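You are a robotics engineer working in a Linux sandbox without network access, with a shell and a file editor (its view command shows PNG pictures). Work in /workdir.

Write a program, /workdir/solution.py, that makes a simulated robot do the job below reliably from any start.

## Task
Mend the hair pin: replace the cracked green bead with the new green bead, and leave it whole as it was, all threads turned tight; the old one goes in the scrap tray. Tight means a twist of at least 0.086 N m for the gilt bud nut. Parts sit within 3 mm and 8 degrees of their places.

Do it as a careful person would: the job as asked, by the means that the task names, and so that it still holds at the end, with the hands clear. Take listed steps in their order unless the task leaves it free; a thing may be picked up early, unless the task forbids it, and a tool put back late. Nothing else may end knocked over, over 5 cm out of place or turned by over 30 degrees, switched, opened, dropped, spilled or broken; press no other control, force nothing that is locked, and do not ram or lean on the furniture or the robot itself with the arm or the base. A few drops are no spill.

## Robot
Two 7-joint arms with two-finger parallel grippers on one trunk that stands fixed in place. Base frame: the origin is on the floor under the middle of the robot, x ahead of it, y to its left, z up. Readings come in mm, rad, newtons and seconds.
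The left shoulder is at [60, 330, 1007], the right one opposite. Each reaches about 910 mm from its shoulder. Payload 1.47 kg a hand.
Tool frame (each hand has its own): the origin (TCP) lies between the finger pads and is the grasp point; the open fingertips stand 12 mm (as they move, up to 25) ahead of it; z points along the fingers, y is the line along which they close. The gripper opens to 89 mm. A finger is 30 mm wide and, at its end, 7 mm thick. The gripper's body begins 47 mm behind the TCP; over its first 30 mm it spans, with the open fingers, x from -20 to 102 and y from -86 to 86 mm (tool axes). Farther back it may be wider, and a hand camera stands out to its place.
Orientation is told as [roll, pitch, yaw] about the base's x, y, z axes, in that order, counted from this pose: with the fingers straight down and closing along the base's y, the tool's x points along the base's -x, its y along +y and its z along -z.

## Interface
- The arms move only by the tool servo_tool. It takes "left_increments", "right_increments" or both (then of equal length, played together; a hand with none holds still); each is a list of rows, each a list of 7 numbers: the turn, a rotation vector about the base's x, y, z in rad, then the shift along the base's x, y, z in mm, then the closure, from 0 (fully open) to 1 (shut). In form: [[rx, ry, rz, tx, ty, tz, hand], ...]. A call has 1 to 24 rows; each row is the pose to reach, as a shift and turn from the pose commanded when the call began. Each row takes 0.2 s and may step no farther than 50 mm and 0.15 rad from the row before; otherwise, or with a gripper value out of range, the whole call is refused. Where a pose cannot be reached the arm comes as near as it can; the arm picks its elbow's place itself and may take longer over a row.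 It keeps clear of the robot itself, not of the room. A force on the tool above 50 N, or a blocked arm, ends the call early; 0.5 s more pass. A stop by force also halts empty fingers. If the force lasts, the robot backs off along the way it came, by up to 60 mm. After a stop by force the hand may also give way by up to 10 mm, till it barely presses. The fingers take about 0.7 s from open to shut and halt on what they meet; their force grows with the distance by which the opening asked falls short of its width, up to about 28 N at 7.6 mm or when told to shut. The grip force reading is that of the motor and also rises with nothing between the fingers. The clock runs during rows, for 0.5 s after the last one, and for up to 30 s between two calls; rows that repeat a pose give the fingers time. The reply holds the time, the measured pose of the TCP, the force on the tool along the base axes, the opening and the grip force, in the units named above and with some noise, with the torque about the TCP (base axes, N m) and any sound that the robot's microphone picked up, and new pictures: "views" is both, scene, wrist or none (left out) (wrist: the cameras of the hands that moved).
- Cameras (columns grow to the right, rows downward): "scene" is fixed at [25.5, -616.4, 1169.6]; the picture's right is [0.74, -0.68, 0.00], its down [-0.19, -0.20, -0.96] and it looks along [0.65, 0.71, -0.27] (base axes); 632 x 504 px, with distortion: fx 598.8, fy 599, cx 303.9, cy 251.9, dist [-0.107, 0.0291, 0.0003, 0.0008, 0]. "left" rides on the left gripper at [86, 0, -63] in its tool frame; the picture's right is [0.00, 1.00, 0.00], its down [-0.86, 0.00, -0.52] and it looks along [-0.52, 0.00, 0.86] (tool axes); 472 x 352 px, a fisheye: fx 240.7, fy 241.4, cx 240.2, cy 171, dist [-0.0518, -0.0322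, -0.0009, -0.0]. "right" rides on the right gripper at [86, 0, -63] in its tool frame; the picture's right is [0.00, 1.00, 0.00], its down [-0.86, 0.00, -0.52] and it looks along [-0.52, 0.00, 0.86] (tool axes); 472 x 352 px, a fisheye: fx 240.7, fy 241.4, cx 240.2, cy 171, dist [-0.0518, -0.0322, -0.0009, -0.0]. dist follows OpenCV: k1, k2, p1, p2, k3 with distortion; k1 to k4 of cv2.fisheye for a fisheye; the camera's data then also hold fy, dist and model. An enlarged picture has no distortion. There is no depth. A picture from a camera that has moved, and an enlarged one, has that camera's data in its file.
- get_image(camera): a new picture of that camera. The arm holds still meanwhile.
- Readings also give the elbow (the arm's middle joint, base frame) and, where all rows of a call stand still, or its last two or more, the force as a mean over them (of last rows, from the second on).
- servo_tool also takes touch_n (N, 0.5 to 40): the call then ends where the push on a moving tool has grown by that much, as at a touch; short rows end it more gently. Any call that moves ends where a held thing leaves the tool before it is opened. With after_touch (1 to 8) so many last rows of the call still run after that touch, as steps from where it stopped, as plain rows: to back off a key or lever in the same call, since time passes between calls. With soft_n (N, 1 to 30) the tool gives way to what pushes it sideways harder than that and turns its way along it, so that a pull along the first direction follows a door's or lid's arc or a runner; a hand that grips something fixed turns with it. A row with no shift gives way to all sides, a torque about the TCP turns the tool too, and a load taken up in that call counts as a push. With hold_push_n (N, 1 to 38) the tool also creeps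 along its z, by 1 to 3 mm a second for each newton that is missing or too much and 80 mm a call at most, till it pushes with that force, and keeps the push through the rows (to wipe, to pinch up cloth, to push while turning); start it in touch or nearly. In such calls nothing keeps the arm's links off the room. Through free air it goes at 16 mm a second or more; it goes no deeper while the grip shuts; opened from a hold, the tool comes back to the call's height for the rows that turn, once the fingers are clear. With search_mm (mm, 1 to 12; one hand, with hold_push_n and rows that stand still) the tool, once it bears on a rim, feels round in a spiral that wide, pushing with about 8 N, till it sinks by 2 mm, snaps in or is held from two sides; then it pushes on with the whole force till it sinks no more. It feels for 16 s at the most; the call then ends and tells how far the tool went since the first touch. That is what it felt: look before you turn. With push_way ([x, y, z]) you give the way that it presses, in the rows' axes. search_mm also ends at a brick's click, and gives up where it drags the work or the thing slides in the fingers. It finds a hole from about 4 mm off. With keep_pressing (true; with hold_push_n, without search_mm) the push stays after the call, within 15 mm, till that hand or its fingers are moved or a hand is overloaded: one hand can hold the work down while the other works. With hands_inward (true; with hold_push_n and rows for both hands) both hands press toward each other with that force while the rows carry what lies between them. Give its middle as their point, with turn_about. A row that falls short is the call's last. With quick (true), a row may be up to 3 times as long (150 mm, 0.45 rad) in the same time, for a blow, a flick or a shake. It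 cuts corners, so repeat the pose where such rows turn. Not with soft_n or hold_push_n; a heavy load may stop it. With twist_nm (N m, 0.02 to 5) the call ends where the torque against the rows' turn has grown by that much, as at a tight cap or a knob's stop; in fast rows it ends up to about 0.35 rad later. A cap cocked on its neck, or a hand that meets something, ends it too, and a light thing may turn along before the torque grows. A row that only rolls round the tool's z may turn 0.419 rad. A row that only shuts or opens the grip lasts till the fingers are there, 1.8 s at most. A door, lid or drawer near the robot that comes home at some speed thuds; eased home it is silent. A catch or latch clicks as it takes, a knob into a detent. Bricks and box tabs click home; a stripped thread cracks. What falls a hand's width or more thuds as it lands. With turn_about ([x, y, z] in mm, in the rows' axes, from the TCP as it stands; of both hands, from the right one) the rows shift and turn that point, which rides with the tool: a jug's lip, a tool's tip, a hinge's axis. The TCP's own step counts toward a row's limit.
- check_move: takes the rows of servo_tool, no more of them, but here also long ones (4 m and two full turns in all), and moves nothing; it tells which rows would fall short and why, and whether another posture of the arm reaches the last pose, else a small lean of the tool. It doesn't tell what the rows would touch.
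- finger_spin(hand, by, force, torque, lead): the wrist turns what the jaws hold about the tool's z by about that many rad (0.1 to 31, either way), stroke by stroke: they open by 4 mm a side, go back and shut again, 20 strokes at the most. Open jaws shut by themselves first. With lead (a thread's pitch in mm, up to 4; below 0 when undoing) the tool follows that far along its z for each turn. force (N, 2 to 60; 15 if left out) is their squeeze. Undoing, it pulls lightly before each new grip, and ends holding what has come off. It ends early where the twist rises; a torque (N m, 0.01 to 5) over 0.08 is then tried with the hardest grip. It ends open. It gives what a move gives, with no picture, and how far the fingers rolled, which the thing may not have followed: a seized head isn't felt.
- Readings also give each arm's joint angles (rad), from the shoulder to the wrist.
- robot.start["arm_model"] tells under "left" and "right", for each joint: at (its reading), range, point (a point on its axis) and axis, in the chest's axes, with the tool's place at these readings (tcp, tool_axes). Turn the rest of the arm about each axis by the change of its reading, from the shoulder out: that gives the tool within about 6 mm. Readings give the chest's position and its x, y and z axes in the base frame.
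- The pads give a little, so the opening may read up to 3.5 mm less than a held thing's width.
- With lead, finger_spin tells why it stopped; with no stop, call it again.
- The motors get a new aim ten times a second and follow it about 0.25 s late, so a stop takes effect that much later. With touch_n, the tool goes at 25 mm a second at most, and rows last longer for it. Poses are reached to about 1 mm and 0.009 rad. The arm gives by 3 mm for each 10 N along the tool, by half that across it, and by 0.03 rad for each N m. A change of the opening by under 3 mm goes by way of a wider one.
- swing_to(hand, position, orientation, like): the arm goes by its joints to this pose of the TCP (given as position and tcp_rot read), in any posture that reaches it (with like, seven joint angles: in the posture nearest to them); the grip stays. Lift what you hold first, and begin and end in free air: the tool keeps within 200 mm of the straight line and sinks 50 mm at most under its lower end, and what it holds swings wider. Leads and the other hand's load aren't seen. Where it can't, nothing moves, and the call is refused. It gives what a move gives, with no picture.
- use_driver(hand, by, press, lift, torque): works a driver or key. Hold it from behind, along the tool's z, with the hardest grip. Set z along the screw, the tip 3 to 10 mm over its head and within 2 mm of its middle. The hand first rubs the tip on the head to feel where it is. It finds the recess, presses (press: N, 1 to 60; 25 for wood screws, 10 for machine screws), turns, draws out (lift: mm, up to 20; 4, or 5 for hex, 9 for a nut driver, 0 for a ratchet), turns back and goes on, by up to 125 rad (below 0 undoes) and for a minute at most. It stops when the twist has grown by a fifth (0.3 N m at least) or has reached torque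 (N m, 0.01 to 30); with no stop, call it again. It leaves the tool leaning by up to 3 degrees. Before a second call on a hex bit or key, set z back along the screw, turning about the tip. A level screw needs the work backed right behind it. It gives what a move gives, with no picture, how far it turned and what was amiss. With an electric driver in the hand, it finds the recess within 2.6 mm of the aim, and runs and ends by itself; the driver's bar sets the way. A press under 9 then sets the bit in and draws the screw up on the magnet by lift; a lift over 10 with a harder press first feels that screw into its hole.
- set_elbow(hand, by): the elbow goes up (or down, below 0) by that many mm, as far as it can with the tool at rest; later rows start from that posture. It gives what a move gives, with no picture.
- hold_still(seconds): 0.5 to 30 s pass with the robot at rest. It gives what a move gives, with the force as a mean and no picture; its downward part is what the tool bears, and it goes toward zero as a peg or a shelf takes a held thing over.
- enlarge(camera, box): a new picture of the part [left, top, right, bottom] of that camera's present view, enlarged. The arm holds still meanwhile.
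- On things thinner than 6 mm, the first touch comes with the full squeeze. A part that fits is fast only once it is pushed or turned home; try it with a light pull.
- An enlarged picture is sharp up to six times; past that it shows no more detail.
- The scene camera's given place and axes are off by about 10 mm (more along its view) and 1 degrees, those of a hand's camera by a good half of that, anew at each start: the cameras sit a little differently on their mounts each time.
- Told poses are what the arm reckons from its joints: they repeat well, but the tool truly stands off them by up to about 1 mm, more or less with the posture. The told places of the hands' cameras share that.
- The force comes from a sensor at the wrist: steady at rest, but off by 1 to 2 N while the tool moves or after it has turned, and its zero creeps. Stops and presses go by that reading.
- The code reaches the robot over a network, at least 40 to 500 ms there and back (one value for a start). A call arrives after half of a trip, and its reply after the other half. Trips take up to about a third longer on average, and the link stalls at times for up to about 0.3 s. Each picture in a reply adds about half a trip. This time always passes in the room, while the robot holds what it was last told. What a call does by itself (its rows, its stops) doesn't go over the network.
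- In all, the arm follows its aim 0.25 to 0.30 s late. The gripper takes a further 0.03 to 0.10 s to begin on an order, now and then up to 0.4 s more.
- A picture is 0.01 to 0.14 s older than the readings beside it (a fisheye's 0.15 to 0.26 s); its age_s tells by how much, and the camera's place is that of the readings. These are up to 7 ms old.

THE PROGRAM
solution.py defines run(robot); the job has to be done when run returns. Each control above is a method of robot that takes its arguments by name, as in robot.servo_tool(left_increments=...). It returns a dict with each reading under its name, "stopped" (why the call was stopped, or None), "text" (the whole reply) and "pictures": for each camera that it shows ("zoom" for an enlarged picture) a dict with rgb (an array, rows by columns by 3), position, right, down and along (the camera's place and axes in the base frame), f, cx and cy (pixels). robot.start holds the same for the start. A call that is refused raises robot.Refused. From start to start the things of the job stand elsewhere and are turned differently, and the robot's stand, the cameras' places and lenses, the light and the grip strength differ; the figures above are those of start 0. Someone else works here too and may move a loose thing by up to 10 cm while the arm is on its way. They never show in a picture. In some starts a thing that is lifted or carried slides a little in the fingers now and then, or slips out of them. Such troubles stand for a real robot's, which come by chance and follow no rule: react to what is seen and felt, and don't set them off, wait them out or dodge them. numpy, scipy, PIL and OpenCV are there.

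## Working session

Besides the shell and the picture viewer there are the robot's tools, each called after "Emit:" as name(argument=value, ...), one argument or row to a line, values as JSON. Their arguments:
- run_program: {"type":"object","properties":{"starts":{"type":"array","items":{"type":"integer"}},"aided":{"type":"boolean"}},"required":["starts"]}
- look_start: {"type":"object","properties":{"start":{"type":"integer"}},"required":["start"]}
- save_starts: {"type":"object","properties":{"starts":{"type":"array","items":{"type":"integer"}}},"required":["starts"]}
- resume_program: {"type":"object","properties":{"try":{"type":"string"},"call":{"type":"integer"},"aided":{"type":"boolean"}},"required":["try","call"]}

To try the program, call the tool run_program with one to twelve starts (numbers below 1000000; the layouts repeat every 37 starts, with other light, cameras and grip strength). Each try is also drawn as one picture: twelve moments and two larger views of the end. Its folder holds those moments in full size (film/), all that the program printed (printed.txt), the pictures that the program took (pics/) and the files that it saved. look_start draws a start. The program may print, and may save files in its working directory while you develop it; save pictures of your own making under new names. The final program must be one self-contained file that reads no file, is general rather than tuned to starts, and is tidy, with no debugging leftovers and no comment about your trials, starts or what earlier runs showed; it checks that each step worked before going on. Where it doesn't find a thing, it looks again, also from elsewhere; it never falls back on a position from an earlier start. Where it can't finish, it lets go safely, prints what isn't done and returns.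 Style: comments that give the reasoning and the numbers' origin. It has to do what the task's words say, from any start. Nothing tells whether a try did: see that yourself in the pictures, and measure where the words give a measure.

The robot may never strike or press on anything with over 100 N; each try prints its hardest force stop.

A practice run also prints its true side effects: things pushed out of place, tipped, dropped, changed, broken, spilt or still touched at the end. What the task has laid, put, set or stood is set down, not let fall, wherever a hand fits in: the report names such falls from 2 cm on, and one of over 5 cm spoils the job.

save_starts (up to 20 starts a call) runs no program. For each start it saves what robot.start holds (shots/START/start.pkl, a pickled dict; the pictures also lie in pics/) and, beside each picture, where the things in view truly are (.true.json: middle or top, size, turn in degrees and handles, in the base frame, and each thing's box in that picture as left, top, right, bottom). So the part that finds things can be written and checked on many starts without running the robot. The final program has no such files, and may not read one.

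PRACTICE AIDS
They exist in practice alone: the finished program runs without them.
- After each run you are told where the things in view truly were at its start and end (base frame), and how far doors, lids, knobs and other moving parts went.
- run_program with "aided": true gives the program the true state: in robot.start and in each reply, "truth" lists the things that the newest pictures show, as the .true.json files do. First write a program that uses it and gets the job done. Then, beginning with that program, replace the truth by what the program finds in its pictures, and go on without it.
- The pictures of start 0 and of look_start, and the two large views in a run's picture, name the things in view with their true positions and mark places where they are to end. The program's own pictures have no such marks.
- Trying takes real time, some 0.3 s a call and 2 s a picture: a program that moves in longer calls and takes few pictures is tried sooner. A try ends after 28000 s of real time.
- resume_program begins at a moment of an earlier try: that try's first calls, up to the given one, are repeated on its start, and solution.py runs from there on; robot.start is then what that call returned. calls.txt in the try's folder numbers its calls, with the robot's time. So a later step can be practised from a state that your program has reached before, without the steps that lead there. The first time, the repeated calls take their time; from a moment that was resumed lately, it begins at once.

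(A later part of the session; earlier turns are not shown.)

```bash
cd /workdir && cat src/c_hand.py src/z_dev.py build.sh ed.py
```

```text
# ------------------------------------------------------------------------------------ motion

def tool_axes(heading, lean):
    """The tool's axes when the fingers lean from straight down toward the heading, with the
    camera on their upper side."""
    return Rotation.from_euler("ZY", [heading + np.pi, lean]).as_matrix() @ FINGERS_DOWN


def grip_point(lean):
    return CORNER if lean > 0 else FINGERTIP


def turn_between(start, end):
    return Rotation.from_matrix(end @ start.T).as_rotvec()


def blend(start, end, share):
    """The pose, a pair of position and axes, that lies a share of the way from start to end."""
    turn = Rotation.from_rotvec(share * turn_between(start[1], end[1])).as_matrix()
    return start[0] + share * (end[0] - start[0]), turn @ start[1]


def hand_gap(pose, opening, points):
    """The least distance of the points from the hand, taken as boxes in (x, |y|, z)."""
    half = opening / 2
    boxes = np.array([[(-15, half, -20), (15, half + 8, 26)],     # finger
                      [(-8, half, -25), (8, half + 15, 14)],      # knuckle
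                      [(-15, 0, -60), (15, half + 42, -20)],      # links
                      [(-45, 0, -250), (45, 62, -62)],            # body
                      [(0, 0, -95), (105, 22, -45)]])             # camera
    local = (points - pose[0]) @ pose[1]
    local[:, 1] = abs(local[:, 1])
    return min(distance(local, np.clip(local, *box)).min(initial=np.inf) for box in boxes)


class Hand:
    """One arm with its gripper and camera."""

    def __init__(self, robot, side):
        self.robot, self.side, self.reply = robot, side, robot.start
        self.aim = self.measured()  # rows count from the commanded pose, which no reply tells
        self.opening = FULL_OPENING
        model = robot.start["arm_model"][side]
        self.roll_sense = np.sign(np.dot(model["axis"][-1], model["tool_axes"][2]))
        self.lens = self.in_tool_frame(View(robot.start["pictures"][side]))
        self.told_places = [self.lens.position]  # of the camera, in the tool frame; they scatter
        self.camera_place, self.camera_turn = self.lens.position, np.eye(3)  # as it truly sits

    def read(self, name):
        return self.reply[f"{self.side}_{name}"]

    def measured(self):
        axes = Rotation.from_euler("xyz", self.read("tcp_rot")).as_matrix() @ FINGERS_DOWN
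        return np.array(self.read("position"), float), axes

    def holds(self, part):
        """Told to shut, the fingers stand apart by about the part's width or height."""
        return self.opening == 0 and self.read("opening") > min(part.width, part.height) - 4

    def out_of_posture(self):
        """Long turning draws the elbow inward, which would let the wrist straighten and flip."""
        joints = self.read("joint angles")
        return joints[2] < 0.4 or joints[5] < 0.25

    def play(self, poses, **options):
        closure = 1 - self.opening / FULL_OPENING
        rows = [[*map(float, turn_between(self.aim[1], axes)), *map(float, position - self.aim[0]), closure]
                for position, axes in poses]
        self.reply = self.robot.servo_tool(**{f"{self.side}_increments": rows}, **options)
        stopped = self.reply["stopped"]
        if stopped or distance(self.measured()[0], poses[-1][0]) > 6:
            self.aim = self.measured()
            return stopped or "the arm fell short of its aim"
        # The arm rests some 0.4 mm off its aim, so only a little of each reading is taken over.
        self.aim = blend(poses[-1], self.measured(), 0.2)
        return None

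    def follow(self, legs, **options):
        """Goes along legs of (pose, mm per row). Returns why it stopped early, or None."""
        poses = [self.aim]
        for end, step in legs:
            start = poses[-1]
            count = int(max(distance(start[0], end[0]) / step,
                            np.linalg.norm(turn_between(start[1], end[1])) / 0.13) + 0.95)
            poses += [blend(start, end, (i + 1) / count) for i in range(count)]
        poses = poses[1:] + [legs[-1][0]]  # a last row at rest lets the arm catch up
        for first in range(0, len(poses), 24):
            stopped = self.play(poses[first:first + 24], **options)
            if stopped:
                return stopped
        return None

    def move(self, *poses, step=40):
        stopped = self.follow([(pose, step) for pose in poses])
        if stopped:
            raise Setback(stopped)

    def shifted(self, shift):
        return self.aim[0] + shift, self.aim[1]

    def lower(self, pose, slowly, force=3.0):
        """Goes down to the pose or to a touch, creeping over the last mm given by slowly, since
        a stop takes a quarter of a second. Returns how far above the pose it ended."""
        legs = [(pose, 1.2)]
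        if self.aim[0][2] > pose[0][2] + slowly:
            legs.insert(0, ((pose[0] + slowly * UP, pose[1]), 4.0))
        self.follow(legs, touch_n=force)
        return self.measured()[0][2] - pose[0][2]

    def set_fingers(self, opening):
        self.opening = opening
        self.play([self.aim])

    def swing(self, pose):
        orientation = Rotation.from_matrix(pose[1] @ FINGERS_DOWN).as_euler("xyz")
        self.reply = self.robot.swing_to(hand=self.side, position=pose[0].tolist(),
                                         orientation=orientation.tolist(), like=POSTURE)
        self.aim = self.measured()

    def spin(self, way, **options):
        """Turns what is between the fingers (way 1 does up, -1 undoes) until something stops
        it. Returns how far the fingers turned, in rad, and why they stopped."""
        turned = 0.0
        for _ in range(5):  # a call makes about 16 rad, and the thread has 40
            self.reply = self.robot.finger_spin(hand=self.side, by=31.0 * way,
                                                lead=THREAD_LEAD * way, **options)
            turned += abs(self.reply.get("fingers rolled", 0.0))
            if self.reply["stopped"]:
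                break
        self.aim = self.measured()
        self.opening = 0 if self.read("finger_force") > 8 else self.read("opening")
        return turned, self.reply["stopped"] or "it kept turning"

    def roll(self):
        return self.read("joint angles")[-1]

    def roll_to(self, angle):
        """Rolls the wrist back to an angle of its last joint; the short way may cross its stop."""
        position, axes = self.aim
        roll = (angle - self.roll()) * self.roll_sense
        self.move(*[(position, axes @ Rotation.from_euler("z", roll * share).as_matrix())
                    for share in (0.5, 1.0)])

    def in_tool_frame(self, view):
        position, axes = self.measured()
        view.position, view.axes = (view.position - position) @ axes, axes.T @ view.axes
        return view

    def look(self, point=None, radius=0.0):
        """A picture from the hand's camera: all of it, or enlarged round a point."""
        position, axes = self.measured()
        if point is None:
            view = View(self.robot.get_image(camera=self.side)["pictures"][self.side])
        else:
            sight = (point - position) @ axes - self.camera_place
            middle = self.lens.pixels(self.lens.position + sight @ self.camera_turn)
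            half = int(np.clip(radius * self.lens.focal[0] / np.linalg.norm(sight), 40, 120))
            u, v = np.clip(middle, half, np.subtract(self.lens.rgb.shape[1::-1], half + 1))
            box = [int(edge) for edge in (u - half, v - half, u + half, v + half)]
            view = View(self.robot.enlarge(camera=self.side, box=box)["pictures"]["zoom"])
        self.told_places.append((view.position - position) @ axes)
        view.position += axes @ (self.camera_place - np.median(self.told_places, 0))
        view.axes = axes @ self.camera_turn @ axes.T @ view.axes
        return view

    def calibrate_on_fingers(self):
        """Finds the camera's true place and roll from where the fingers show. True if it did."""
        self.set_fingers(50)
        self.camera_place, self.camera_turn = self.lens.position, np.eye(3)
        outline = finger_outline(self.read("opening"))
        middle = outline[:, :3].mean(0)
        view = self.in_tool_frame(self.look(self.aim[0] + self.aim[1] @ middle, 43))
        view.position, told_axes = self.camera_place, view.axes
        rough, _ = view.fit_free(outline, np.zeros(3), 18, np.arange(-24, 25, 3), blur=2.5)
        fits = []
        for roll in np.radians(np.arange(-2, 2.1, 0.25)):
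            turn = Rotation.from_rotvec(roll * unit(middle - view.position)).as_matrix()
            view.axes = turn @ told_axes
            fits.append((*view.fit_free(outline, rough, 1.5, np.arange(-4, 4.1, 0.5)), turn))
        seen, score, self.camera_turn = max(fits, key=lambda fit: fit[1])
        self.camera_place = self.camera_place - seen
        return score > 0.5

    def tilt_camera(self, turn):
        """Corrects the camera by a small turn (base axes) about the fingers, which stay put."""
        turn = Rotation.from_rotvec(turn @ self.aim[1]).as_matrix()
        fingers = finger_outline(50)[:, :3].mean(0)
        self.camera_place = fingers + turn @ (self.camera_place - fingers)
        self.camera_turn = turn @ self.camera_turn




# ---- development tracing
import time as _t, pickle as _pk, functools as _ft
_run = run
_T = []
def _fmt(x):
    if isinstance(x, Part): return x.name
    if isinstance(x, np.ndarray): return str(np.round(x, 2).tolist()) if x.size < 4 else '<a>'
    if isinstance(x, (float, np.floating)): return '%.2f' % x
    if isinstance(x, (tuple, list)): return '(' + ' '.join(map(_fmt, x)) + ')'
    return str(x) if isinstance(x, (str, int, bool, np.bool_, type(None))) else '.'
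class _Rob:
    def __init__(s, r): s.r = r; s.start = r.start; s.Refused = r.Refused; s.n = 0; s.t0 = _t.time(); s.time = 0
    def __getattr__(s, k):
        def f(**a):
            s.n += 1
            if s.n > 900 or _t.time() - s.t0 > 3300: raise RuntimeError('budget')
            r = getattr(s.r, k)(**a); s.time = r.get('time_s', s.time)
            for l in r['text'].split('\n'):
                if 'heard' in l or 'left the' in l or 'reach' in l or 'short' in l: _T.append('%d !! %s' % (s.n, l[:200]))
            if 'truth' in r and _P[0]:
                _T.extend('%d truth %s %s tilt %s yaw %s' % (s.n, t['name'], t['centre'], t['tilt'], t['yaw']) for t in r['truth'] if t['name'] == _P[0].name)
            return r
        return f
_R = [None]; _P = [None]
def _trace(owner, name, extra=None):
    f = owner[name] if isinstance(owner, dict) else getattr(owner, name)
    @_ft.wraps(f)
    def g(*a, **k):
        try: o = f(*a, **k)
        except Exception as e:
            _T.append('%d %.0fs %s%s RAISED %s' % (_R[0].n, _R[0].time, name, _fmt(a[1:]), e)); raise
        _T.append('%d %.0fs %s%s -> %s %s' % (_R[0].n, _R[0].time, name, _fmt(a[1:]), _fmt(o), _fmt(extra(a[0])) if extra else '')); return o
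    if isinstance(owner, dict): owner[name] = g
    else: setattr(owner, name, g)
_h = lambda h: (np.array(h.read('position')), 'F', np.array(h.read('contact_force')), h.read('opening'), (h.reply['stopped'] or '')[:60])
_trace(Hand, 'lower', _h); _trace(Hand, 'set_fingers', _h); _trace(Hand, 'spin', _h); _trace(Hand, 'roll_to', lambda h: h.read('joint angles')); _trace(Hand, 'swing', lambda h: h.read('joint angles'))
_trace(Hand, 'calibrate_on_fingers', lambda h: h.camera_place); _trace(Hand, 'tilt_camera', lambda h: np.degrees(Rotation.from_matrix(h.camera_turn).as_rotvec()))
_trace(View, 'fit_level'); _trace(BenchMap, 'tray'); _trace(globals(), 'find_lying'); _trace(globals(), 'find_stack')
for _n in ('free_spot', 'free_heading', 'seen_on_pin', 'locate', 'seen_in_hand', 'take', 'stand_up'): _trace(Job, _n)
for _n in ('feel_bench', 'measure_pin', 'find_things'): _trace(Job, _n, lambda j: (j.pin, j.level, j.cast))
_trace(Job, 'bring', lambda j: j.hand.read('joint angles'))
_bring = Job.bring
def _br(s, part, put): _P[0] = part; return _bring(s, part, put)
Job.bring = _br
_V = []; _look = Job.look
def _lk(s, *a):
    v = _look(s, *a); _V.append((_R[0].n, {k: x for k, x in vars(v).items() if k != 'edge_maps'})); return v
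Job.look = _lk
def run(robot):
    _R[0] = _Rob(robot)
    try: _run(_R[0])
    finally:
        open('trace.txt', 'w').write('\n'.join(_T) + '\n'); _pk.dump(_V, open('views.pkl', 'wb'))
cd /workdir; cat src/a_head.py src/b_vision.py src/c_hand.py src/d_job.py > final.py; cp final.py solution.py
for f in "$@"; do cat src/$f.py >> solution.py; done
python3 -c "import solution" && wc -l final.py
def sub(f,*pairs):
    s=open('src/'+f).read()
    for a,b in zip(pairs[::2],pairs[1::2]):
        assert s.count(a)==1,(s.count(a),a); s=s.replace(a,b)
    open('src/'+f,'w').write(s)
def between(f,a,b,new):
    s=open('src/'+f).read(); i=s.index(a); j=s.index(b,i); open('src/'+f,'w').write(s[:i]+new+s[j:])
```

```bash
cd /workdir && head -c 29000 src/d_job.py
```

```text
# --------------------------------------------------------------------------------------- job

class Job:
    def __init__(self, robot):
        self.robot = robot
        self.hand = self.shoulder = None
        self.pin = self.level = self.tray = self.bench = None
        self.cast = np.zeros(3)
        self.stack = [NUT, *BEADS_AND_RINGS, CRACKED]  # what is on the pin, from the top down
        self.places = {}         # where each part was last known to be
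        self.carried = None
        self.overview = None     # the bench as last seen from over the pin
        self.undone_by = 0.0     # rad that it took to get the nut off

    # -- poses and paths

    def heading(self, xy):
        away = xy - self.shoulder
        return np.arctan2(away[1], away[0]) + np.sign(self.shoulder[1]) * OUTWARD

    def point(self, xy, height):
        return raised(xy, self.level + height)

    def pose(self, xy, height, lean=LEAN, heading=None):
        """The pose that puts the grip at this place and height."""
        axes = tool_axes(self.heading(xy) if heading is None else heading, lean)
        return self.point(xy, height) - axes @ grip_point(lean), axes

    def grip_place(self, pose):
        """Where the grip is in a pose, as a place and a height."""
        position, axes = pose
        point = position + axes @ grip_point(axes[2, 0] - 0.1)
        return point[:2], point[2] - self.level

    def at_height(self, height):
        """The pose straight above or below the present one."""
        return self.hand.shifted((height - self.grip_place(self.hand.aim)[1]) * UP)

    def clear_height(self):
        """At this height the fingers, and a part in them, pass over the pin."""
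        return (NUT.seat + NUT.height + 4 if NUT in self.stack else PIN_TIP) + 12

    def travel(self, xy, height=None, lean=LEAN, heading=None):
        """Goes up, across and down; a short way, straight."""
        clear = self.clear_height()
        height = clear if height is None else height
        start, start_height = self.grip_place(self.hand.aim)
        poses = [self.pose(xy, height, lean, heading)]
        if distance(start, xy) > 25 or np.linalg.norm(turn_between(self.hand.aim[1], poses[0][1])) > 0.1:
            poses[:0] = [self.at_height(max(start_height, clear)),
                         self.pose(xy, max(height, clear), lean, heading)]
        self.hand.move(*poses)

    def regain_posture(self):
        """Sets the elbow out again if it has drifted, in free air before the pin."""
        if self.hand.out_of_posture():
            rest = self.pose(self.pin - [130, 0], 240, SURVEY_LEAN)
            self.hand.follow([(self.at_height(self.clear_height()), 40)])
            self.hand.follow([(rest, 40)])
            self.hand.swing(rest)

    def tall_points(self):
        """Points on the vise, on the pin with what is on it, and on the leaflet behind them."""
        rings = [(25, VISE_TOP), *((12, z) for z in np.arange(VISE_TOP, self.clear_height() - 10, 8))]
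        rings += [(part.span / 2, z) for part in self.stack if part.span > part.width
                  for z in np.arange(part.seat + 5, 0, -15)]  # the hand comes down past a ring
        pin = np.vstack([arc(radius, z, 16)[:, :3] for radius, z in rings]) + self.point(self.pin, 0)
        plane, depth = self.bench.plane[::4, ::4], self.bench.room(bare=False)[::4, ::4]
        behind = (plane[..., 0] > self.pin[0] + 60) & (depth > 0) & (distance(plane, self.tray) > 60)
        slope = np.tan(np.radians(60))  # the leaflet's
        return np.vstack([pin, self.point(plane[behind], 0) + np.outer(depth[behind], slope * UP)])

    def low_points(self, part, xy):
        """Points on whatever else stands on the bench near a part."""
        off = distance(self.bench.plane, xy)
        cells = self.bench.plane[(self.bench.bare == 0) & (off > part.span / 2 + 8) & (off < 70)]
        others = [arc(other.span / 2, other.height / 2, 24)[:, :3] + self.point(place, 0)
                  for other, place in self.places.items() if other is not part]
        return np.vstack([self.point(cells, 12), *others])

    def free_heading(self, part, xy, opening, lean):
        """A heading, near the usual one, with which the hand can come down on a part."""
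        tall, low = self.tall_points(), self.low_points(part, xy)
        choices = []
        for swerve in np.radians(np.arange(-20, 41, 10)):  # inward lies the singular pose
            heading = self.heading(xy) + np.sign(self.shoulder[1]) * swerve
            pose = self.pose(xy, part.lift, lean, heading)
            gap = hand_gap(pose, opening, tall)
            if gap > 3:
                worth = min(gap, 15) + 2 * min(hand_gap(pose, opening, low), 5) - 4 * abs(swerve)
                choices.append((worth, heading))
        return max(choices)[1] if choices else None

    def free_spot(self, part):
        """A bare spot for a part: beside the pin, so that the hand passes it, and back from
        the bench's edge if there is room."""
        lean = 0.0 if part is NUT else LEAN
        room = max(part.span / 2, part.width / 2 + 19) + 10  # with the open fingers, and to spare
        for bench in self.maps():
            spots = bench.plane[::4, ::4][bench.room()[::4, ::4] > room]
            for other, place in self.places.items():
                spots = spots[distance(spots, place) > room + max(other.span / 2, 20)]
            # The upright hand that carries the nut reaches no farther than to the pin, and
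            # its camera stands out toward the leaflet.
            reach, foremost = (UPRIGHT_REACH, -40) if part is NUT else (LEANING_REACH, 10)
            ahead, aside = (spots - self.pin).T
            spots = spots[(distance(spots, self.shoulder) < reach) & (ahead < foremost) & (abs(aside) > 100)]
            cost = distance(spots, self.pin) + 2 * np.maximum(self.pin[0] - 60 - spots[:, 0], 0)
            tall = self.tall_points()
            for spot in spots[np.argsort(cost)]:
                if hand_gap(self.pose(spot, 0, lean), part.width + 12, tall) > 25:
                    return spot
        raise Setback(f"no room on the bench for the {part.name}")

    # -- looking

    def look(self, point=None, radius=0.0):
        view = self.hand.look(point, radius)
        view.cast = self.cast
        return view

    def look_from(self, ahead, aside):
        self.travel(self.pin + [ahead, aside], 215, SURVEY_LEAN)
        return self.look()

    def survey(self, wide=False):
        """Maps the bench from three places in front of the pin, or from three others."""
        stands = ((-70, 260), (-160, 50), (-70, -230)) if wide else ((-130, 170), (-130, 0), (-130, -170))
        own_side = np.sign(self.shoulder[1])
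        views = [self.look_from(ahead, own_side * aside) for ahead, aside in stands]
        self.bench = BenchMap(views, self.pin, self.level)
        return self.bench

    def surveys(self):
        return (self.survey(wide) for wide in (False, True))

    def maps(self):
        """The map at hand, then new ones for as long as the caller keeps asking."""
        if self.overview is not None:
            yield self.overview
        yield from self.surveys()

    def find_pin_roughly(self):
        """From the three cameras as they stand; good to about 4 cm."""
        plane = grid(np.arange(450, 900, 4.0), np.arange(-500, 500, 4.0))  # the arms' reach
        pictures = self.robot.start["pictures"]
        for _ in range(3):
            views = [View(picture) for picture in pictures.values()]
            self.pin, self.level, vote = find_stack(views, plane, np.arange(660, 790, 4.0), slack=3)
            if vote > 0.25:
                return
            pictures = {name: self.robot.get_image(camera=name)["pictures"][name] for name in pictures}
        raise Setback("the hair pin is not to be seen")

    def bring_arm(self):
        """Brings the nearer arm to the bench and calibrates its camera."""
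        side, other, sign = ("left", "right", 1) if self.pin[1] > 0 else ("right", "left", -1)
        self.shoulder = np.array([60.0, 330.0 * sign])
        idle = Hand(self.robot, other)
        idle.follow([((np.array([330.0, -330.0 * sign, 1170.0]), idle.aim[1]), 40)])  # out of the way
        self.hand = Hand(self.robot, side)
        self.hand.swing(self.pose(self.pin - [130, 0], 240, SURVEY_LEAN))
        for aside in (170, 80, 0):  # another background, should one be too dark
            self.travel(self.pin + [-130, sign * aside], 215, SURVEY_LEAN)
            if self.hand.calibrate_on_fingers():
                return
        raise Setback("the hand's camera does not show the fingers clearly")

    def find_things(self):
        """Finds the pin to a few mm, the tray and the new bead, before anything is undone."""
        self.hand.opening = 12  # nearly shut, the fingers hide less
        views = []
        for bench in self.surveys():
            views += bench.views
            # Most of what lies beside and before the pin is wood, which gives the colour cast.
            wood = self.point(self.pin + grid(np.arange(-90, 20, 5), np.arange(-250, 250, 5)), 0)
            self.cast += np.median([view.tones_at(wood) for view in views], (0, 1, 2)) - WOOD
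            near = self.pin + grid(np.arange(-90, 90, 2.0), np.arange(-60, 60, 2.0))
            pin, level, vote = find_stack(views, near, self.level + np.arange(-60, 60, 2.0), slack=0)
            if vote < 0.18:  # what is not there gets 0.05 to 0.12
                continue
            self.pin, self.level = pin, level
            self.bench = self.overview = BenchMap(views, pin, level)
            self.tray, beads = self.bench.tray(), self.bench.patches(NEW)
            if self.tray is not None and len(beads):
                self.places[NEW] = beads[0]
                return
        raise Setback("the pin, the scrap tray or the new bead is not to be seen")

    def feel_bench(self):
        """Takes the bench's level by a light touch, since the fingers work 1 mm above it."""
        spot = self.free_spot(BLUE)
        self.hand.opening = 22
        self.travel(spot, 25)
        if not 1 < self.hand.lower(self.pose(spot, -12), slowly=20) < 24:
            raise Setback("the bench is not where it was seen")
        self.level += self.grip_place(self.hand.measured())[1]

    def measure_pin(self):
        """Takes the pin's axis from the nut, seen from two heights. If the nut seems to move
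        between them, the camera is tilted by that much."""
        self.hand.opening = 50
        heights, seen = np.array([80.0, 0.0]) + self.clear_height(), []
        for height in heights:
            for aside in (0, 4, -4):
                self.travel(self.pin + [0, aside], height)
                guess = self.point(self.pin, NUT.seat)
                base = find_upright(self.look(guess + NUT_RIM * UP, 26), NUT, guess, 10)
                if base is not None:
                    seen.append(base)
                    break
            else:
                raise Setback("the nut does not show on the pin")
        drift = (seen[0] - seen[1]) / (heights[0] - heights[1])
        self.hand.tilt_camera(np.cross(UP, drift))
        # The camera was set true at the fingers' middle, 16 mm above their corner.
        self.pin = (seen[1] - drift * (heights[1] + 16 - NUT.seat - NUT_RIM))[:2]
        self.places.update({part: self.pin for part in self.stack})

    def seen_on_pin(self, part):
        self.hand.opening = part.width + 10
        self.travel(self.pin)
        seat = self.point(self.pin, part.seat)
        view = self.look(seat, 25)
        rises = (0.0, THREAD_LENGTH) if part is NUT else (0.0,)
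        seen = any(find_upright(view, part, seat + rise * UP, 4) is not None for rise in rises)
        self.stack = [part] * seen + [other for other in self.stack if other is not part]
        return seen

    def likely_places(self, part):
        """Where the part was last known to be, then wherever fresh maps show its like."""
        last = self.places[part]
        if distance(last, self.pin) > 40:
            yield last
        for bench in self.surveys():
            others = [place for other, place in self.places.items() if other is not part]
            patches = [xy for xy in bench.patches(part) if distance(others, xy).min() > 14]
            yield from [xy for xy in patches if distance(xy, self.shoulder) < LEANING_REACH + 40][:3]

    def ground(self, xy):
        return TRAY_FLOOR if distance(xy, self.tray) < TRAY_WIDTH / 2 + 5 else 0.0

    def locate(self, part):
        """Finds the part on the bench, from right above it. Returns its place and, if it lies
        on its side, the way its top points."""
        for xy in self.likely_places(part):
            for _ in range(3):
                heading = self.free_heading(part, xy, part.width + 10, LEAN)
                if heading is None:
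                    break
                self.hand.opening = part.width + 14
                self.travel(xy, HOVER, LEAN, heading)
                guess = self.point(xy, self.ground(xy))
                view = self.look(guess + 8 * UP, 32)
                base = find_upright(view, part, guess, 15)
                found = (base[:2], None) if base is not None else find_lying(view, part, guess)
                if found is None:
                    break
                if distance(found[0], xy) < 4:
                    return found
                xy = found[0]
        raise Setback(f"the {part.name} is not to be found")

    def seen_in_hand(self, part):
        """How far the carried part stands from the pin's axis."""
        xy, height = self.grip_place(self.hand.measured())
        guess = self.point(xy, height - part.lift)
        base = find_upright(self.look(guess + 0.6 * part.height * UP, 22), part, guess, 7)
        self.check_hold(part)
        if base is None:
            raise Setback(f"the {part.name} sits askew in the fingers")
        return base[:2] - self.pin

    # -- taking

    def check_hold(self, part):
        if not self.hand.holds(part):
            raise Setback(f"the {part.name} is not in the fingers")

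    def grip(self, part, pose):
        """Comes down on the part with open fingers and shuts them."""
        if self.hand.lower(pose, slowly=3, force=4.0) > 2.5:
            raise Setback(f"something is in the way of the {part.name}")
        self.hand.set_fingers(0)
        self.carried = part
        self.check_hold(part)

    def stand_over_nut(self):
        """From the look at the nut, stands the hand upright with the nut between its fingers."""
        self.hand.opening = 42
        self.hand.move(self.pose(self.pin, NUT.seat + 19, 0.0))
        # The light pulls of the undoing work the fingers some 2 mm up the nut.
        if self.hand.lower(self.pose(self.pin, NUT.seat + NUT.lift - 2, 0.0), slowly=0, force=4.0) > 3:
            raise Setback("something is in the way of the nut")

    def leave_nut(self, roll):
        """Rises from the pin's tip and undoes the roll that turning has left in the wrist."""
        self.hand.move(self.at_height(PIN_TIP + 12), step=4)
        self.hand.roll_to(roll)

    def unscrew(self):
        self.stand_over_nut()
        roll = self.hand.roll()
        turned, why = self.hand.spin(-1)
        self.undone_by += turned
        self.carried = NUT
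        self.leave_nut(roll)
        if not self.hand.holds(NUT):
            raise Setback(f"the nut did not come off: {why}")

    def stand_up(self, part, xy, top):
        """Grips a part that lies on its side with the upright hand, the camera toward its top.
        Leaning the hand then raises the top so far that the part settles on its underside.
        False if the hand has no room for that here."""
        self.hand.opening = part.width + 10
        tall, low = self.tall_points(), self.low_points(part, xy)
        for heading in sorted([top] if part is NUT else [top, top + np.pi], key=np.cos, reverse=True):
            # The part goes near the pads' rear corner, which is the lowest once the hand leans.
            place = xy + 9 * direction(heading)
            pose = self.pose(place, self.ground(xy) + part.width / 2 - 6, 0.0, heading)
            if hand_gap(pose, self.hand.opening, tall) > 5 and hand_gap(pose, self.hand.opening, low) > 0:
                break
        else:
            return False
        self.travel(place, lean=0.0)
        usual = self.hand.roll()
        wanted = usual + (self.heading(place) - heading) * self.hand.roll_sense
        self.hand.roll_to(np.clip(np.angle(np.exp(1j * wanted)), -2.9, 2.9))  # short of its stops
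        self.hand.move(self.at_height(HOVER))
        self.grip(part, (pose[0], self.hand.aim[1]))
        try:
            self.hand.move(self.at_height(self.clear_height()))
        finally:
            self.hand.move(self.at_height(self.clear_height()))
            self.hand.roll_to(usual)
        self.set_down(part, self.free_spot(part), FLATTEST_LEAN)
        return True

    def take_from_bench(self, part):
        for _ in range(5):
            xy, top = self.locate(part)
            self.places[part] = xy
            if top is not None and self.stand_up(part, xy, top):
                continue
            # What lies too near to something else is first moved out with the leaning hand.
            opening = self.hand.opening = part.width + 10
            upright = part is NUT and top is None and distance(xy, self.shoulder) < UPRIGHT_REACH
            lean = 0.0 if upright and self.free_heading(part, xy, opening, 0.0) is not None else LEAN
            heading = self.free_heading(part, xy, opening, lean)
            self.hand.move(self.pose(xy, HOVER - 10, lean, heading))
            self.grip(part, self.pose(xy, self.ground(xy) + part.lift, lean, heading))
            if top is None and (part is not NUT or lean == 0.0):
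                return
            self.set_down(part, self.free_spot(part))
        raise Setback(f"the {part.name} does not stay upright")

    def take(self, part):
        """Takes the part from the pin or from the bench, wherever it is."""
        if distance(self.places[part], self.pin) < 15 and self.seen_on_pin(part):
            self.overview = BenchMap([self.look()], self.pin, self.level)
            if part is NUT:
                self.unscrew()
            else:
                self.grip(part, self.pose(self.pin, part.seat + part.lift))
                self.hand.move(self.at_height(PIN_TIP + 12), step=8)
            self.stack.remove(part)
        else:
            self.take_from_bench(part)
        self.check_hold(part)

    # -- putting

    def let_go(self, part):
        self.places[part] = self.grip_place(self.hand.aim)[0]
        self.carried = None
        self.hand.set_fingers(part.width + 8)

    def set_down(self, part, xy, lean=LEAN, heading=None):
        self.travel(xy, HOVER, lean, heading)
        self.check_hold(part)
        # Aimed 3 mm too deep; a part that has slid down in the fingers touches a little early.
        if self.hand.lower(self.at_height(self.ground(xy) + part.lift - 3), slowly=9) > 11:
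            self.overview = None
            raise Setback(f"the {part.name} did not get down to its place")
        self.let_go(part)
        self.hand.move(self.at_height(HOVER))

    def park(self, part):
        self.set_down(part, self.free_spot(part), 0.0 if part is NUT else LEAN)

    def look_at_tray(self):
        """Finds the tray afresh, from just short of it, where the fingers do not hide it."""
        surveys = self.surveys()
        for _ in range(4):
            self.travel(self.tray - 35 * direction(self.heading(self.tray)), None, SURVEY_LEAN)
            seen = BenchMap([self.look()], self.pin, self.level).tray(near=self.tray)
            if seen is not None and distance(seen, self.tray) < 30:
                self.tray = seen
                return
            if seen is None:
                seen = next((xy for xy in map(BenchMap.tray, surveys) if xy is not None), self.tray)
            self.tray = seen
        raise Setback("the scrap tray is not to be found")

    def scrap(self, part):
        self.look_at_tray()
        heading = self.free_heading(part, self.tray, part.width + 8, LEAN)
        self.set_down(part, self.tray, LEAN, heading)
        view = self.look(self.point(self.tray, TRAY_FLOOR), 45)
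        around = self.point(self.tray + grid(*[np.arange(-20, 21, 1.0)] * 2), TRAY_FLOOR + 8)
        if view.shows("green", around).mean() < 0.08 or view.shows("wood", around).mean() > 0.25:
            raise Setback(f"the {part.name} is not in the tray")

    def thread(self, part):
        """Brings the bore over the pin by sight, and slides the part down to its seat."""
        self.travel(self.pin)
        for _ in range(3):
            self.hand.move(self.hand.shifted(raised(-self.seen_in_hand(part), 0.0)))
            if self.hand.lower(self.at_height(PIN_TIP + part.lift - 10), slowly=14, force=4.0) < 2:
                break
            self.hand.move(self.at_height(self.clear_height()), step=8)
        else:
            raise Setback(f"the {part.name} does not go onto the pin")
        self.hand.lower(self.at_height(part.seat + part.lift - 1.5), slowly=7, force=5.0)
        self.let_go(part)
        self.hand.move(self.at_height(self.clear_height()), step=20)
        if not self.seen_on_pin(part):
            raise Setback(f"the {part.name} is not on the pin")

    def screw_on(self, nut):
        self.travel(self.pin, lean=0.0)
        self.hand.move(self.hand.shifted(raised(-self.seen_in_hand(nut), 0.0)))
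        self.hand.lower(self.at_height(nut.seat + nut.lift), slowly=25)
        self.check_hold(nut)
        roll = self.hand.roll()
        turned, why = self.hand.spin(1, torque=TIGHT)
        self.let_go(nut)
        self.stack.insert(0, nut)
        self.leave_nut(roll)
        # A nut that is cocked on its thread binds too, but long before it is down.
        if "torque" not in why or turned < self.undone_by - 10:
            raise Setback(f"the nut is not tight: {why}")
        self.regain_posture()
        if not self.seen_on_pin(nut):
            raise Setback("the nut is not on the pin")

    # -- the whole

    def bring(self, part, put):
        """Takes a part and puts it somewhere, beginning afresh after each setback."""
        for _ in range(TRIES):
            try:
                self.regain_posture()
                if self.carried is part:  # still held from the last try: grip it anew
                    self.park(part)
                self.take(part)
                put(part)
                return
            except Setback as setback:
                print(f"Trying again, as {setback}.")
                if self.carried is part and not self.hand.holds(part):
                    self.let_go(part)
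        raise Setback(f"{TRIES} tries with the {part.name} failed")

    def steps(self):
        """The job's steps, each with its wording."""
        return [(NUT, self.park, "take off the {}"),
                *((part, self.park, "take off the {}") for part in BEADS_AND_RINGS),
                (CRACKED, self.scrap, "put the {} in the scrap tray"),
                *((part, self.thread, "thread the {}") for part in (NEW, *BEADS_AND_RINGS[::-1])),
                (NUT, self.screw_on, "screw the {} tight")]

    def withdraw(self):
        """Sets down whatever is still held and takes the hand away from the work."""
        if self.carried is not None and self.hand.holds(self.carried):
            self.park(self.carried)
        if self.hand is not None:
            self.travel(self.pin + [-130, np.sign(self.shoulder[1]) * 150], 230, SURVEY_LEAN)


def run(robot):
    job = Job(robot)
    steps = job.steps()
    try:
        job.find_pin_roughly()
        job.bring_arm()
        job.find_things()
        job.feel_bench()
        job.measure_pin()
        while steps:
            job.bring(*steps[0][:2])
            steps.pop(0)
        print("The hair pin is mended, and the cracked bead is in the scrap tray.")
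    except (Setback, robot.Refused) as trouble:
        print(f"Stopped, as {trouble}.")
        print("Not done: " + "; ".join(words.format(part.name) for part, _, words in steps) + ".")
    try:
        job.withdraw()
    except (Setback, robot.Refused) as trouble:
        print(f"The hand could not withdraw, as {trouble}.")
```

```bash
cd /workdir && cat runs/009_start37/printed.txt; grep -n "" runs/009_start37/trace.txt | sed -n '/cracked green bead/,$p' | cut -c1-170 | head -70; ls runs/009_start37
```

```text
Trying again, as the new green bead is not to be found.
Trying again, as the new green bead is not to be found.
Trying again, as the new green bead is not to be found.
Trying again, as the new green bead is not to be found.
Trying again, as the new green bead is not to be found.
Trying again, as the new green bead is not to be found.
Stopped, as 6 tries with the new green bead failed.
Not done: thread the new green bead; thread the fluted gilt bead; thread the red bead; thread the large petal ring; thread the white bead; thread the small petal ring; thread the blue bead; screw the gilt bud nut tight.
81:98 360s seen_on_pin(cracked green bead) -> True 
82:101 368s lower(([665.14, -31.16, 809.96] <a>)) -> -0.56 ([665.6, -30.8, 809.4] F [0.2, 0.0, -0.1] 36.00 )
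83:102 369s set_fingers(0) -> None ([665.6, -30.7, 809.6] F [-0.1, 0.2, 0.1] 25.50 )
84:103 373s take(cracked green bead) -> None 
85:105 375s tray() -> [689.01, -228.47] 
86:105 375s free_heading(cracked green bead [689.01, -228.47] 34 0.87) -> -0.22 
87:107 382s lower(([679.39, -226.24, 752.96] <a>)) -> 2.44 ([679.7, -226.1, 755.4] F [0.1, 0.0, 0.5] 25.50 stopped in row 16 (right hand): the force on the tool change)
88:108 383s set_fingers(34) -> None ([679.7, -226.0, 755.4] F [-0.1, 0.1, 0.1] 33.50 )
89:110 384s bring(cracked green bead .) -> None (-0.40 0.69 0.67 1.99 -2.16 0.66 2.17)
90:110 384s free_heading(new green bead [720.0, -88.0] 36 0.87) -> None 
91:116 390s free_heading(new green bead [717.01, -90.47] 36 0.87) -> None 
92:122 399s free_heading(new green bead [717.01, -90.47] 36 0.87) -> None 
93:122 399s locate(new green bead) RAISED the new green bead is not to be found
94:122 399s take(new green bead) RAISED the new green bead is not to be found
95:122 399s free_heading(new green bead [720.0, -88.0] 36 0.87) -> None 
96:128 406s free_heading(new green bead [717.01, -90.47] 36 0.87) -> None 
97:134 415s free_heading(new green bead [717.01, -90.47] 36 0.87) -> None 
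98:134 415s locate(new green bead) RAISED the new green bead is not to be found
99:134 415s take(new green bead) RAISED the new green bead is not to be found
100:134 415s free_heading(new green bead [720.0, -88.0] 36 0.87) -> None 
101:140 422s free_heading(new green bead [717.01, -90.47] 36 0.87) -> None 
102:146 430s free_heading(new green bead [717.01, -90.47] 36 0.87) -> None 
103:146 430s locate(new green bead) RAISED the new green bead is not to be found
104:146 430s take(new green bead) RAISED the new green bead is not to be found
105:146 430s free_heading(new green bead [720.0, -88.0] 36 0.87) -> None 
106:152 438s free_heading(new green bead [717.01, -90.47] 36 0.87) -> None 
107:158 446s free_heading(new green bead [717.01, -90.47] 36 0.87) -> None 
108:158 446s locate(new green bead) RAISED the new green bead is not to be found
109:158 446s take(new green bead) RAISED the new green bead is not to be found
110:158 446s free_heading(new green bead [720.0, -88.0] 36 0.87) -> None 
111:164 454s free_heading(new green bead [717.01, -90.47] 36 0.87) -> None 
112:170 462s free_heading(new green bead [717.01, -90.47] 36 0.87) -> None 
113:170 462s locate(new green bead) RAISED the new green bead is not to be found
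114:170 462s take(new green bead) RAISED the new green bead is not to be found
115:170 462s free_heading(new green bead [720.0, -88.0] 36 0.87) -> None 
116:176 469s free_heading(new green bead [717.01, -90.47] 36 0.87) -> None 
117:182 478s free_heading(new green bead [717.01, -90.47] 36 0.87) -> None 
118:182 478s locate(new green bead) RAISED the new green bead is not to be found
119:182 478s take(new green bead) RAISED the new green bead is not to be found
120:182 478s bring(new green bead .) RAISED 6 tries with the new green bead failed
calls.txt
film
film.png
pics
printed.txt
solution.py
trace.txt
views.pkl
```

```bash
cd /workdir && cat runs/009_start43/printed.txt; grep -v "free_heading" runs/009_start43/trace.txt | cut -c1-190 | sed -n '/white bead/,$p' | head -40; ls runs/009_start43
```

```text
Trying again, as the white bead is not in the fingers.
Trying again, as the white bead is not to be found.
Trying again, as the white bead is not to be found.
Trying again, as the white bead is not to be found.
Trying again, as the white bead is not to be found.
Trying again, as the white bead is not to be found.
Stopped, as 6 tries with the white bead failed.
Not done: take off the white bead; take off the large petal ring; take off the red bead; take off the fluted gilt bead; put the cracked green bead in the scrap tray; thread the new green bead; thread the fluted gilt bead; thread the red bead; thread the large petal ring; thread the white bead; thread the small petal ring; thread the blue bead; screw the gilt bud nut tight.
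57 288s seen_on_pin(white bead) -> True 
59 294s lower(([665.15, -80.49, 864.38] <a>)) -> -0.28 ([665.6, -80.5, 864.1] F [-0.3, -0.1, -0.5] 26.80 )
60 295s set_fingers(0) -> None ([665.5, -80.5, 864.1] F [-0.1, -0.2, -0.1] 16.80 )
61 298s take(white bead) -> None 
61 298s free_spot(white bead) -> [645.05, 87.52] 
62 !! heard: thud
63 !! heard: thud
63 302s set_fingers(25) -> None ([635.0, 84.7, 788.1] F [0.2, -0.2, -0.4] 24.80 )
65 304s fit_level(<a> [644.97, 87.43, 720.3] 15) -> ([654.24, 103.92, 720.3] 0.08) 
65 304s find_lying(white bead [644.97, 87.43, 720.3]) -> None 
77 326s locate(white bead) RAISED the white bead is not to be found
77 326s take(white bead) RAISED the white bead is not to be found
79 330s fit_level(<a> [644.97, 87.43, 720.3] 15) -> ([653.25, 77.01, 720.3] 0.08) 
79 330s find_lying(white bead [644.97, 87.43, 720.3]) -> None 
91 351s locate(white bead) RAISED the white bead is not to be found
91 351s take(white bead) RAISED the white bead is not to be found
93 354s fit_level(<a> [644.97, 87.43, 720.3] 15) -> ([653.78, 103.97, 720.3] 0.08) 
93 354s find_lying(white bead [644.97, 87.43, 720.3]) -> None 
105 376s locate(white bead) RAISED the white bead is not to be found
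105 376s take(white bead) RAISED the white bead is not to be found
107 380s fit_level(<a> [644.97, 87.43, 720.3] 15) -> ([653.37, 102.97, 720.3] 0.08) 
107 380s find_lying(white bead [644.97, 87.43, 720.3]) -> None 
119 401s locate(white bead) RAISED the white bead is not to be found
119 401s take(white bead) RAISED the white bead is not to be found
122 409s swing(([547.85, -80.22, 989.75] <a>)) -> None (-0.96 0.49 1.66 2.06 -0.94 0.92 1.05)
124 412s fit_level(<a> [644.97, 87.43, 720.3] 15) -> ([654.01, 103.96, 720.3] 0.08) 
124 412s find_lying(white bead [644.97, 87.43, 720.3]) -> None 
136 434s locate(white bead) RAISED the white bead is not to be found
136 434s take(white bead) RAISED the white bead is not to be found
136 434s bring(white bead .) RAISED 6 tries with the white bead failed
calls.txt
film
film.png
pics
printed.txt
solution.py
trace.txt
views.pkl
```

```bash
cd /workdir && sed -n '59,66p' runs/009_start43/calls.txt | cut -c1-1500; echo; cat runs/009_start46/printed.txt; grep -v "free_heading" runs/009_start46/trace.txt | cut -c1-210 | tac | sed -n '1,/seen_on_pin(blue bead)/p' | tac | head -70
```

```text
59 293.6 s servo_tool
60 295.0 s servo_tool
61 297.7 s servo_tool
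62 300.7 s servo_tool
63 302.4 s servo_tool
64 304.2 s servo_tool
65 304.8 s enlarge
66 308.9 s servo_tool

Trying again, as the nut is not tight: the grip shut on nothing.
Trying again, as the gilt bud nut sits askew in the fingers.
Trying again, as the gilt bud nut sits askew in the fingers.
Trying again, as the gilt bud nut did not get down to its place.
Trying again, as the gilt bud nut sits askew in the fingers.
Trying again, as the gilt bud nut sits askew in the fingers.
Stopped, as 6 tries with the gilt bud nut failed.
Not done: screw the gilt bud nut tight.
210 563s seen_on_pin(blue bead) -> True 
210 563s bring(blue bead .) -> None (-0.10 0.54 0.70 1.84 -1.69 0.56 1.72)
212 566s fit_level(<a> [628.65, 228.51, 720.18] 15) -> ([628.01, 228.66, 720.18] 0.62) 
212 566s locate(gilt bud nut) -> ([628.01, 228.66] None) 
214 571s lower(([628.01, 228.66, 746.68] <a>)) -> -0.08 ([628.1, 228.7, 746.6] F [-0.2, 0.6, 0.0] 31.90 )
215 572s set_fingers(0) -> None ([628.1, 228.7, 746.7] F [-0.2, 0.5, -0.2] 21.60 )
215 572s take(gilt bud nut) -> None 
217 576s fit_level(<a> [674.6, 20.49, 889.8] 7) -> ([674.61, 20.39, 889.8] 0.40) 
217 576s seen_in_hand(gilt bud nut) -> [0.02, -0.35] 
219 580s lower(([674.57, 21.01, 896.68] <a>)) -> 5.62 ([674.8, 20.2, 902.3] F [2.4, -2.2, -0.6] 21.60 stopped in row 14 (left hand): the force on the tool changed)
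220 !! heard: thud
220 600s spin(1) -> (3.32 the grip shut on nothing) ([673.9, 22.2, 903.6] F [0.2, 0.4, 1.4] 0.00 the grip shut on nothing)
221 601s set_fingers(30) -> None ([673.9, 22.2, 903.5] F [0.1, -0.1, 0.3] 30.00 )
223 604s roll_to(0.64) -> None (0.23 0.95 0.53 0.85 -0.43 1.44 0.62)
225 606s fit_level(<a> [674.59, 20.74, 870.18] 4) -> ([674.43, 20.02, 870.18] 0.16) 
225 606s fit_level(<a> [674.59, 20.74, 876.18] 4) -> ([674.29, 19.92, 876.18] 0.16) 
225 606s seen_on_pin(gilt bud nut) -> False 
233 616s fit_level(<a> [562.59, 106.74, 720.18] 15) -> ([561.02, 104.44, 720.18] 0.23) 
233 616s locate(gilt bud nut) -> ([561.02, 104.44] None) 
235 622s lower(([561.02, 104.44, 746.68] <a>)) -> 0.62 ([561.8, 105.0, 747.3] F [-0.2, 0.0, -0.2] 31.90 )
236 624s set_fingers(0) -> None ([561.8, 104.9, 747.6] F [-0.5, -0.1, 0.2] 23.30 )
236 624s take(gilt bud nut) -> None 
238 626s fit_level(<a> [674.06, 20.58, 888.9] 7) -> ([676.85, 20.45, 888.9] 0.14) 
238 626s seen_in_hand(gilt bud nut) RAISED the gilt bud nut sits askew in the fingers
238 626s free_spot(gilt bud nut) -> [620.59, 364.74] 
240 634s lower(([620.53, 364.81, 743.68] <a>)) -> 3.82 ([621.0, 365.3, 747.5] F [-0.1, -0.1, 0.6] 23.30 stopped in row 16 (left hand): the force on the tool changed)
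241 635s set_fingers(30) -> None ([620.9, 365.4, 747.5] F [-0.3, -0.2, 0.1] 30.00 )
244 640s fit_level(<a> [621.02, 365.37, 720.18] 15) -> ([620.04, 366.77, 720.18] 0.24) 
244 640s locate(gilt bud nut) -> ([620.04, 366.77] None) 
246 645s lower(([620.04, 366.77, 746.68] <a>)) -> 0.12 ([620.3, 366.6, 746.8] F [0.4, 0.0, -0.1] 31.90 )
247 646s set_fingers(0) -> None ([620.2, 366.6, 746.7] F [0.5, -0.2, -0.1] 23.30 )
247 646s take(gilt bud nut) -> None 
249 650s fit_level(<a> [674.52, 20.31, 890.5] 7) -> ([678.36, 20.33, 890.5] 0.15) 
249 650s seen_in_hand(gilt bud nut) RAISED the gilt bud nut sits askew in the fingers
249 650s free_spot(gilt bud nut) -> [628.59, 428.74] 
251 656s lower(([628.51, 428.69, 743.68] <a>)) -> 21.12 ([629.1, 429.3, 764.8] F [0.0, 0.8, 0.8] 22.30 stopped in row 8 (left hand): the force on the tool changed )
257 664s free_spot(gilt bud nut) -> [620.59, 132.74] 
259 671s lower(([620.43, 132.65, 743.68] <a>)) -> 2.92 ([620.5, 133.0, 746.6] F [0.4, -0.4, 0.4] 22.30 stopped in row 16 (left hand): the force on the tool changed)
260 672s set_fingers(30) -> None ([620.0, 132.7, 746.5] F [0.2, -0.2, 0.1] 30.00 )
263 677s fit_level(<a> [620.55, 133.03, 720.18] 15) -> ([620.83, 133.46, 720.18] 0.23) 
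263 677s locate(gilt bud nut) -> ([620.83, 133.46] None) 
265 682s lower(([620.83, 133.46, 746.68] <a>)) -> -0.28 ([620.7, 133.3, 746.4] F [0.0, 0.0, 0.0] 31.90 )
266 684s set_fingers(0) -> None ([620.8, 133.4, 746.5] F [-0.1, 0.0, -0.2] 22.80 )
266 684s take(gilt bud nut) -> None 
268 686s fit_level(<a> [673.68, 20.26, 890.3] 7) -> ([676.93, 19.89, 890.3] 0.19) 
268 686s seen_in_hand(gilt bud nut) RAISED the gilt bud nut sits askew in the fingers
274 694s free_spot(gilt bud nut) -> [628.59, 196.74] 
276 702s lower(([628.55, 196.69, 743.68] <a>)) -> 2.72 ([628.8, 196.7, 746.4] F [0.1, -0.1, 0.6] 22.80 stopped in row 18 (left hand): the force on the tool changed)
277 703s set_fingers(30) -> None ([628.8, 196.7, 746.4] F [0.3, -0.1, 0.0] 29.30 )
280 708s fit_level(<a> [628.8, 196.7, 720.18] 15) -> ([628.77, 197.79, 720.18] 0.24) 
280 708s locate(gilt bud nut) -> ([628.77, 197.79] None) 
282 714s lower(([628.77, 197.79, 746.68] <a>)) -> 0.32 ([628.5, 197.7, 747.0] F [0.2, 0.3, 0.1] 31.90 )
283 715s set_fingers(0) -> None ([628.5, 197.7, 747.0] F [0.3, -0.1, -0.2] 22.80 )
283 715s take(gilt bud nut) -> None 
285 718s fit_level(<a> [674.97, 20.14, 889.7] 7) -> ([678.36, 19.86, 889.7] 0.17) 
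285 718s seen_in_hand(gilt bud nut) RAISED the gilt bud nut sits askew in the fingers
285 718s bring(gilt bud nut .) RAISED 6 tries with the gilt bud nut failed
291 724s free_spot(gilt bud nut) -> [620.59, 132.74] 
293 732s lower(([620.51, 132.77, 743.68] <a>)) -> 3.32 ([620.8, 133.1, 747.0] F [0.0, -0.1, 0.6] 22.30 stopped in row 17 (left hand): the force on the tool changed)
294 733s set_fingers(30) -> None ([620.8, 133.1, 747.0] F [0.0, 0.2, 0.2] 29.30 )
```

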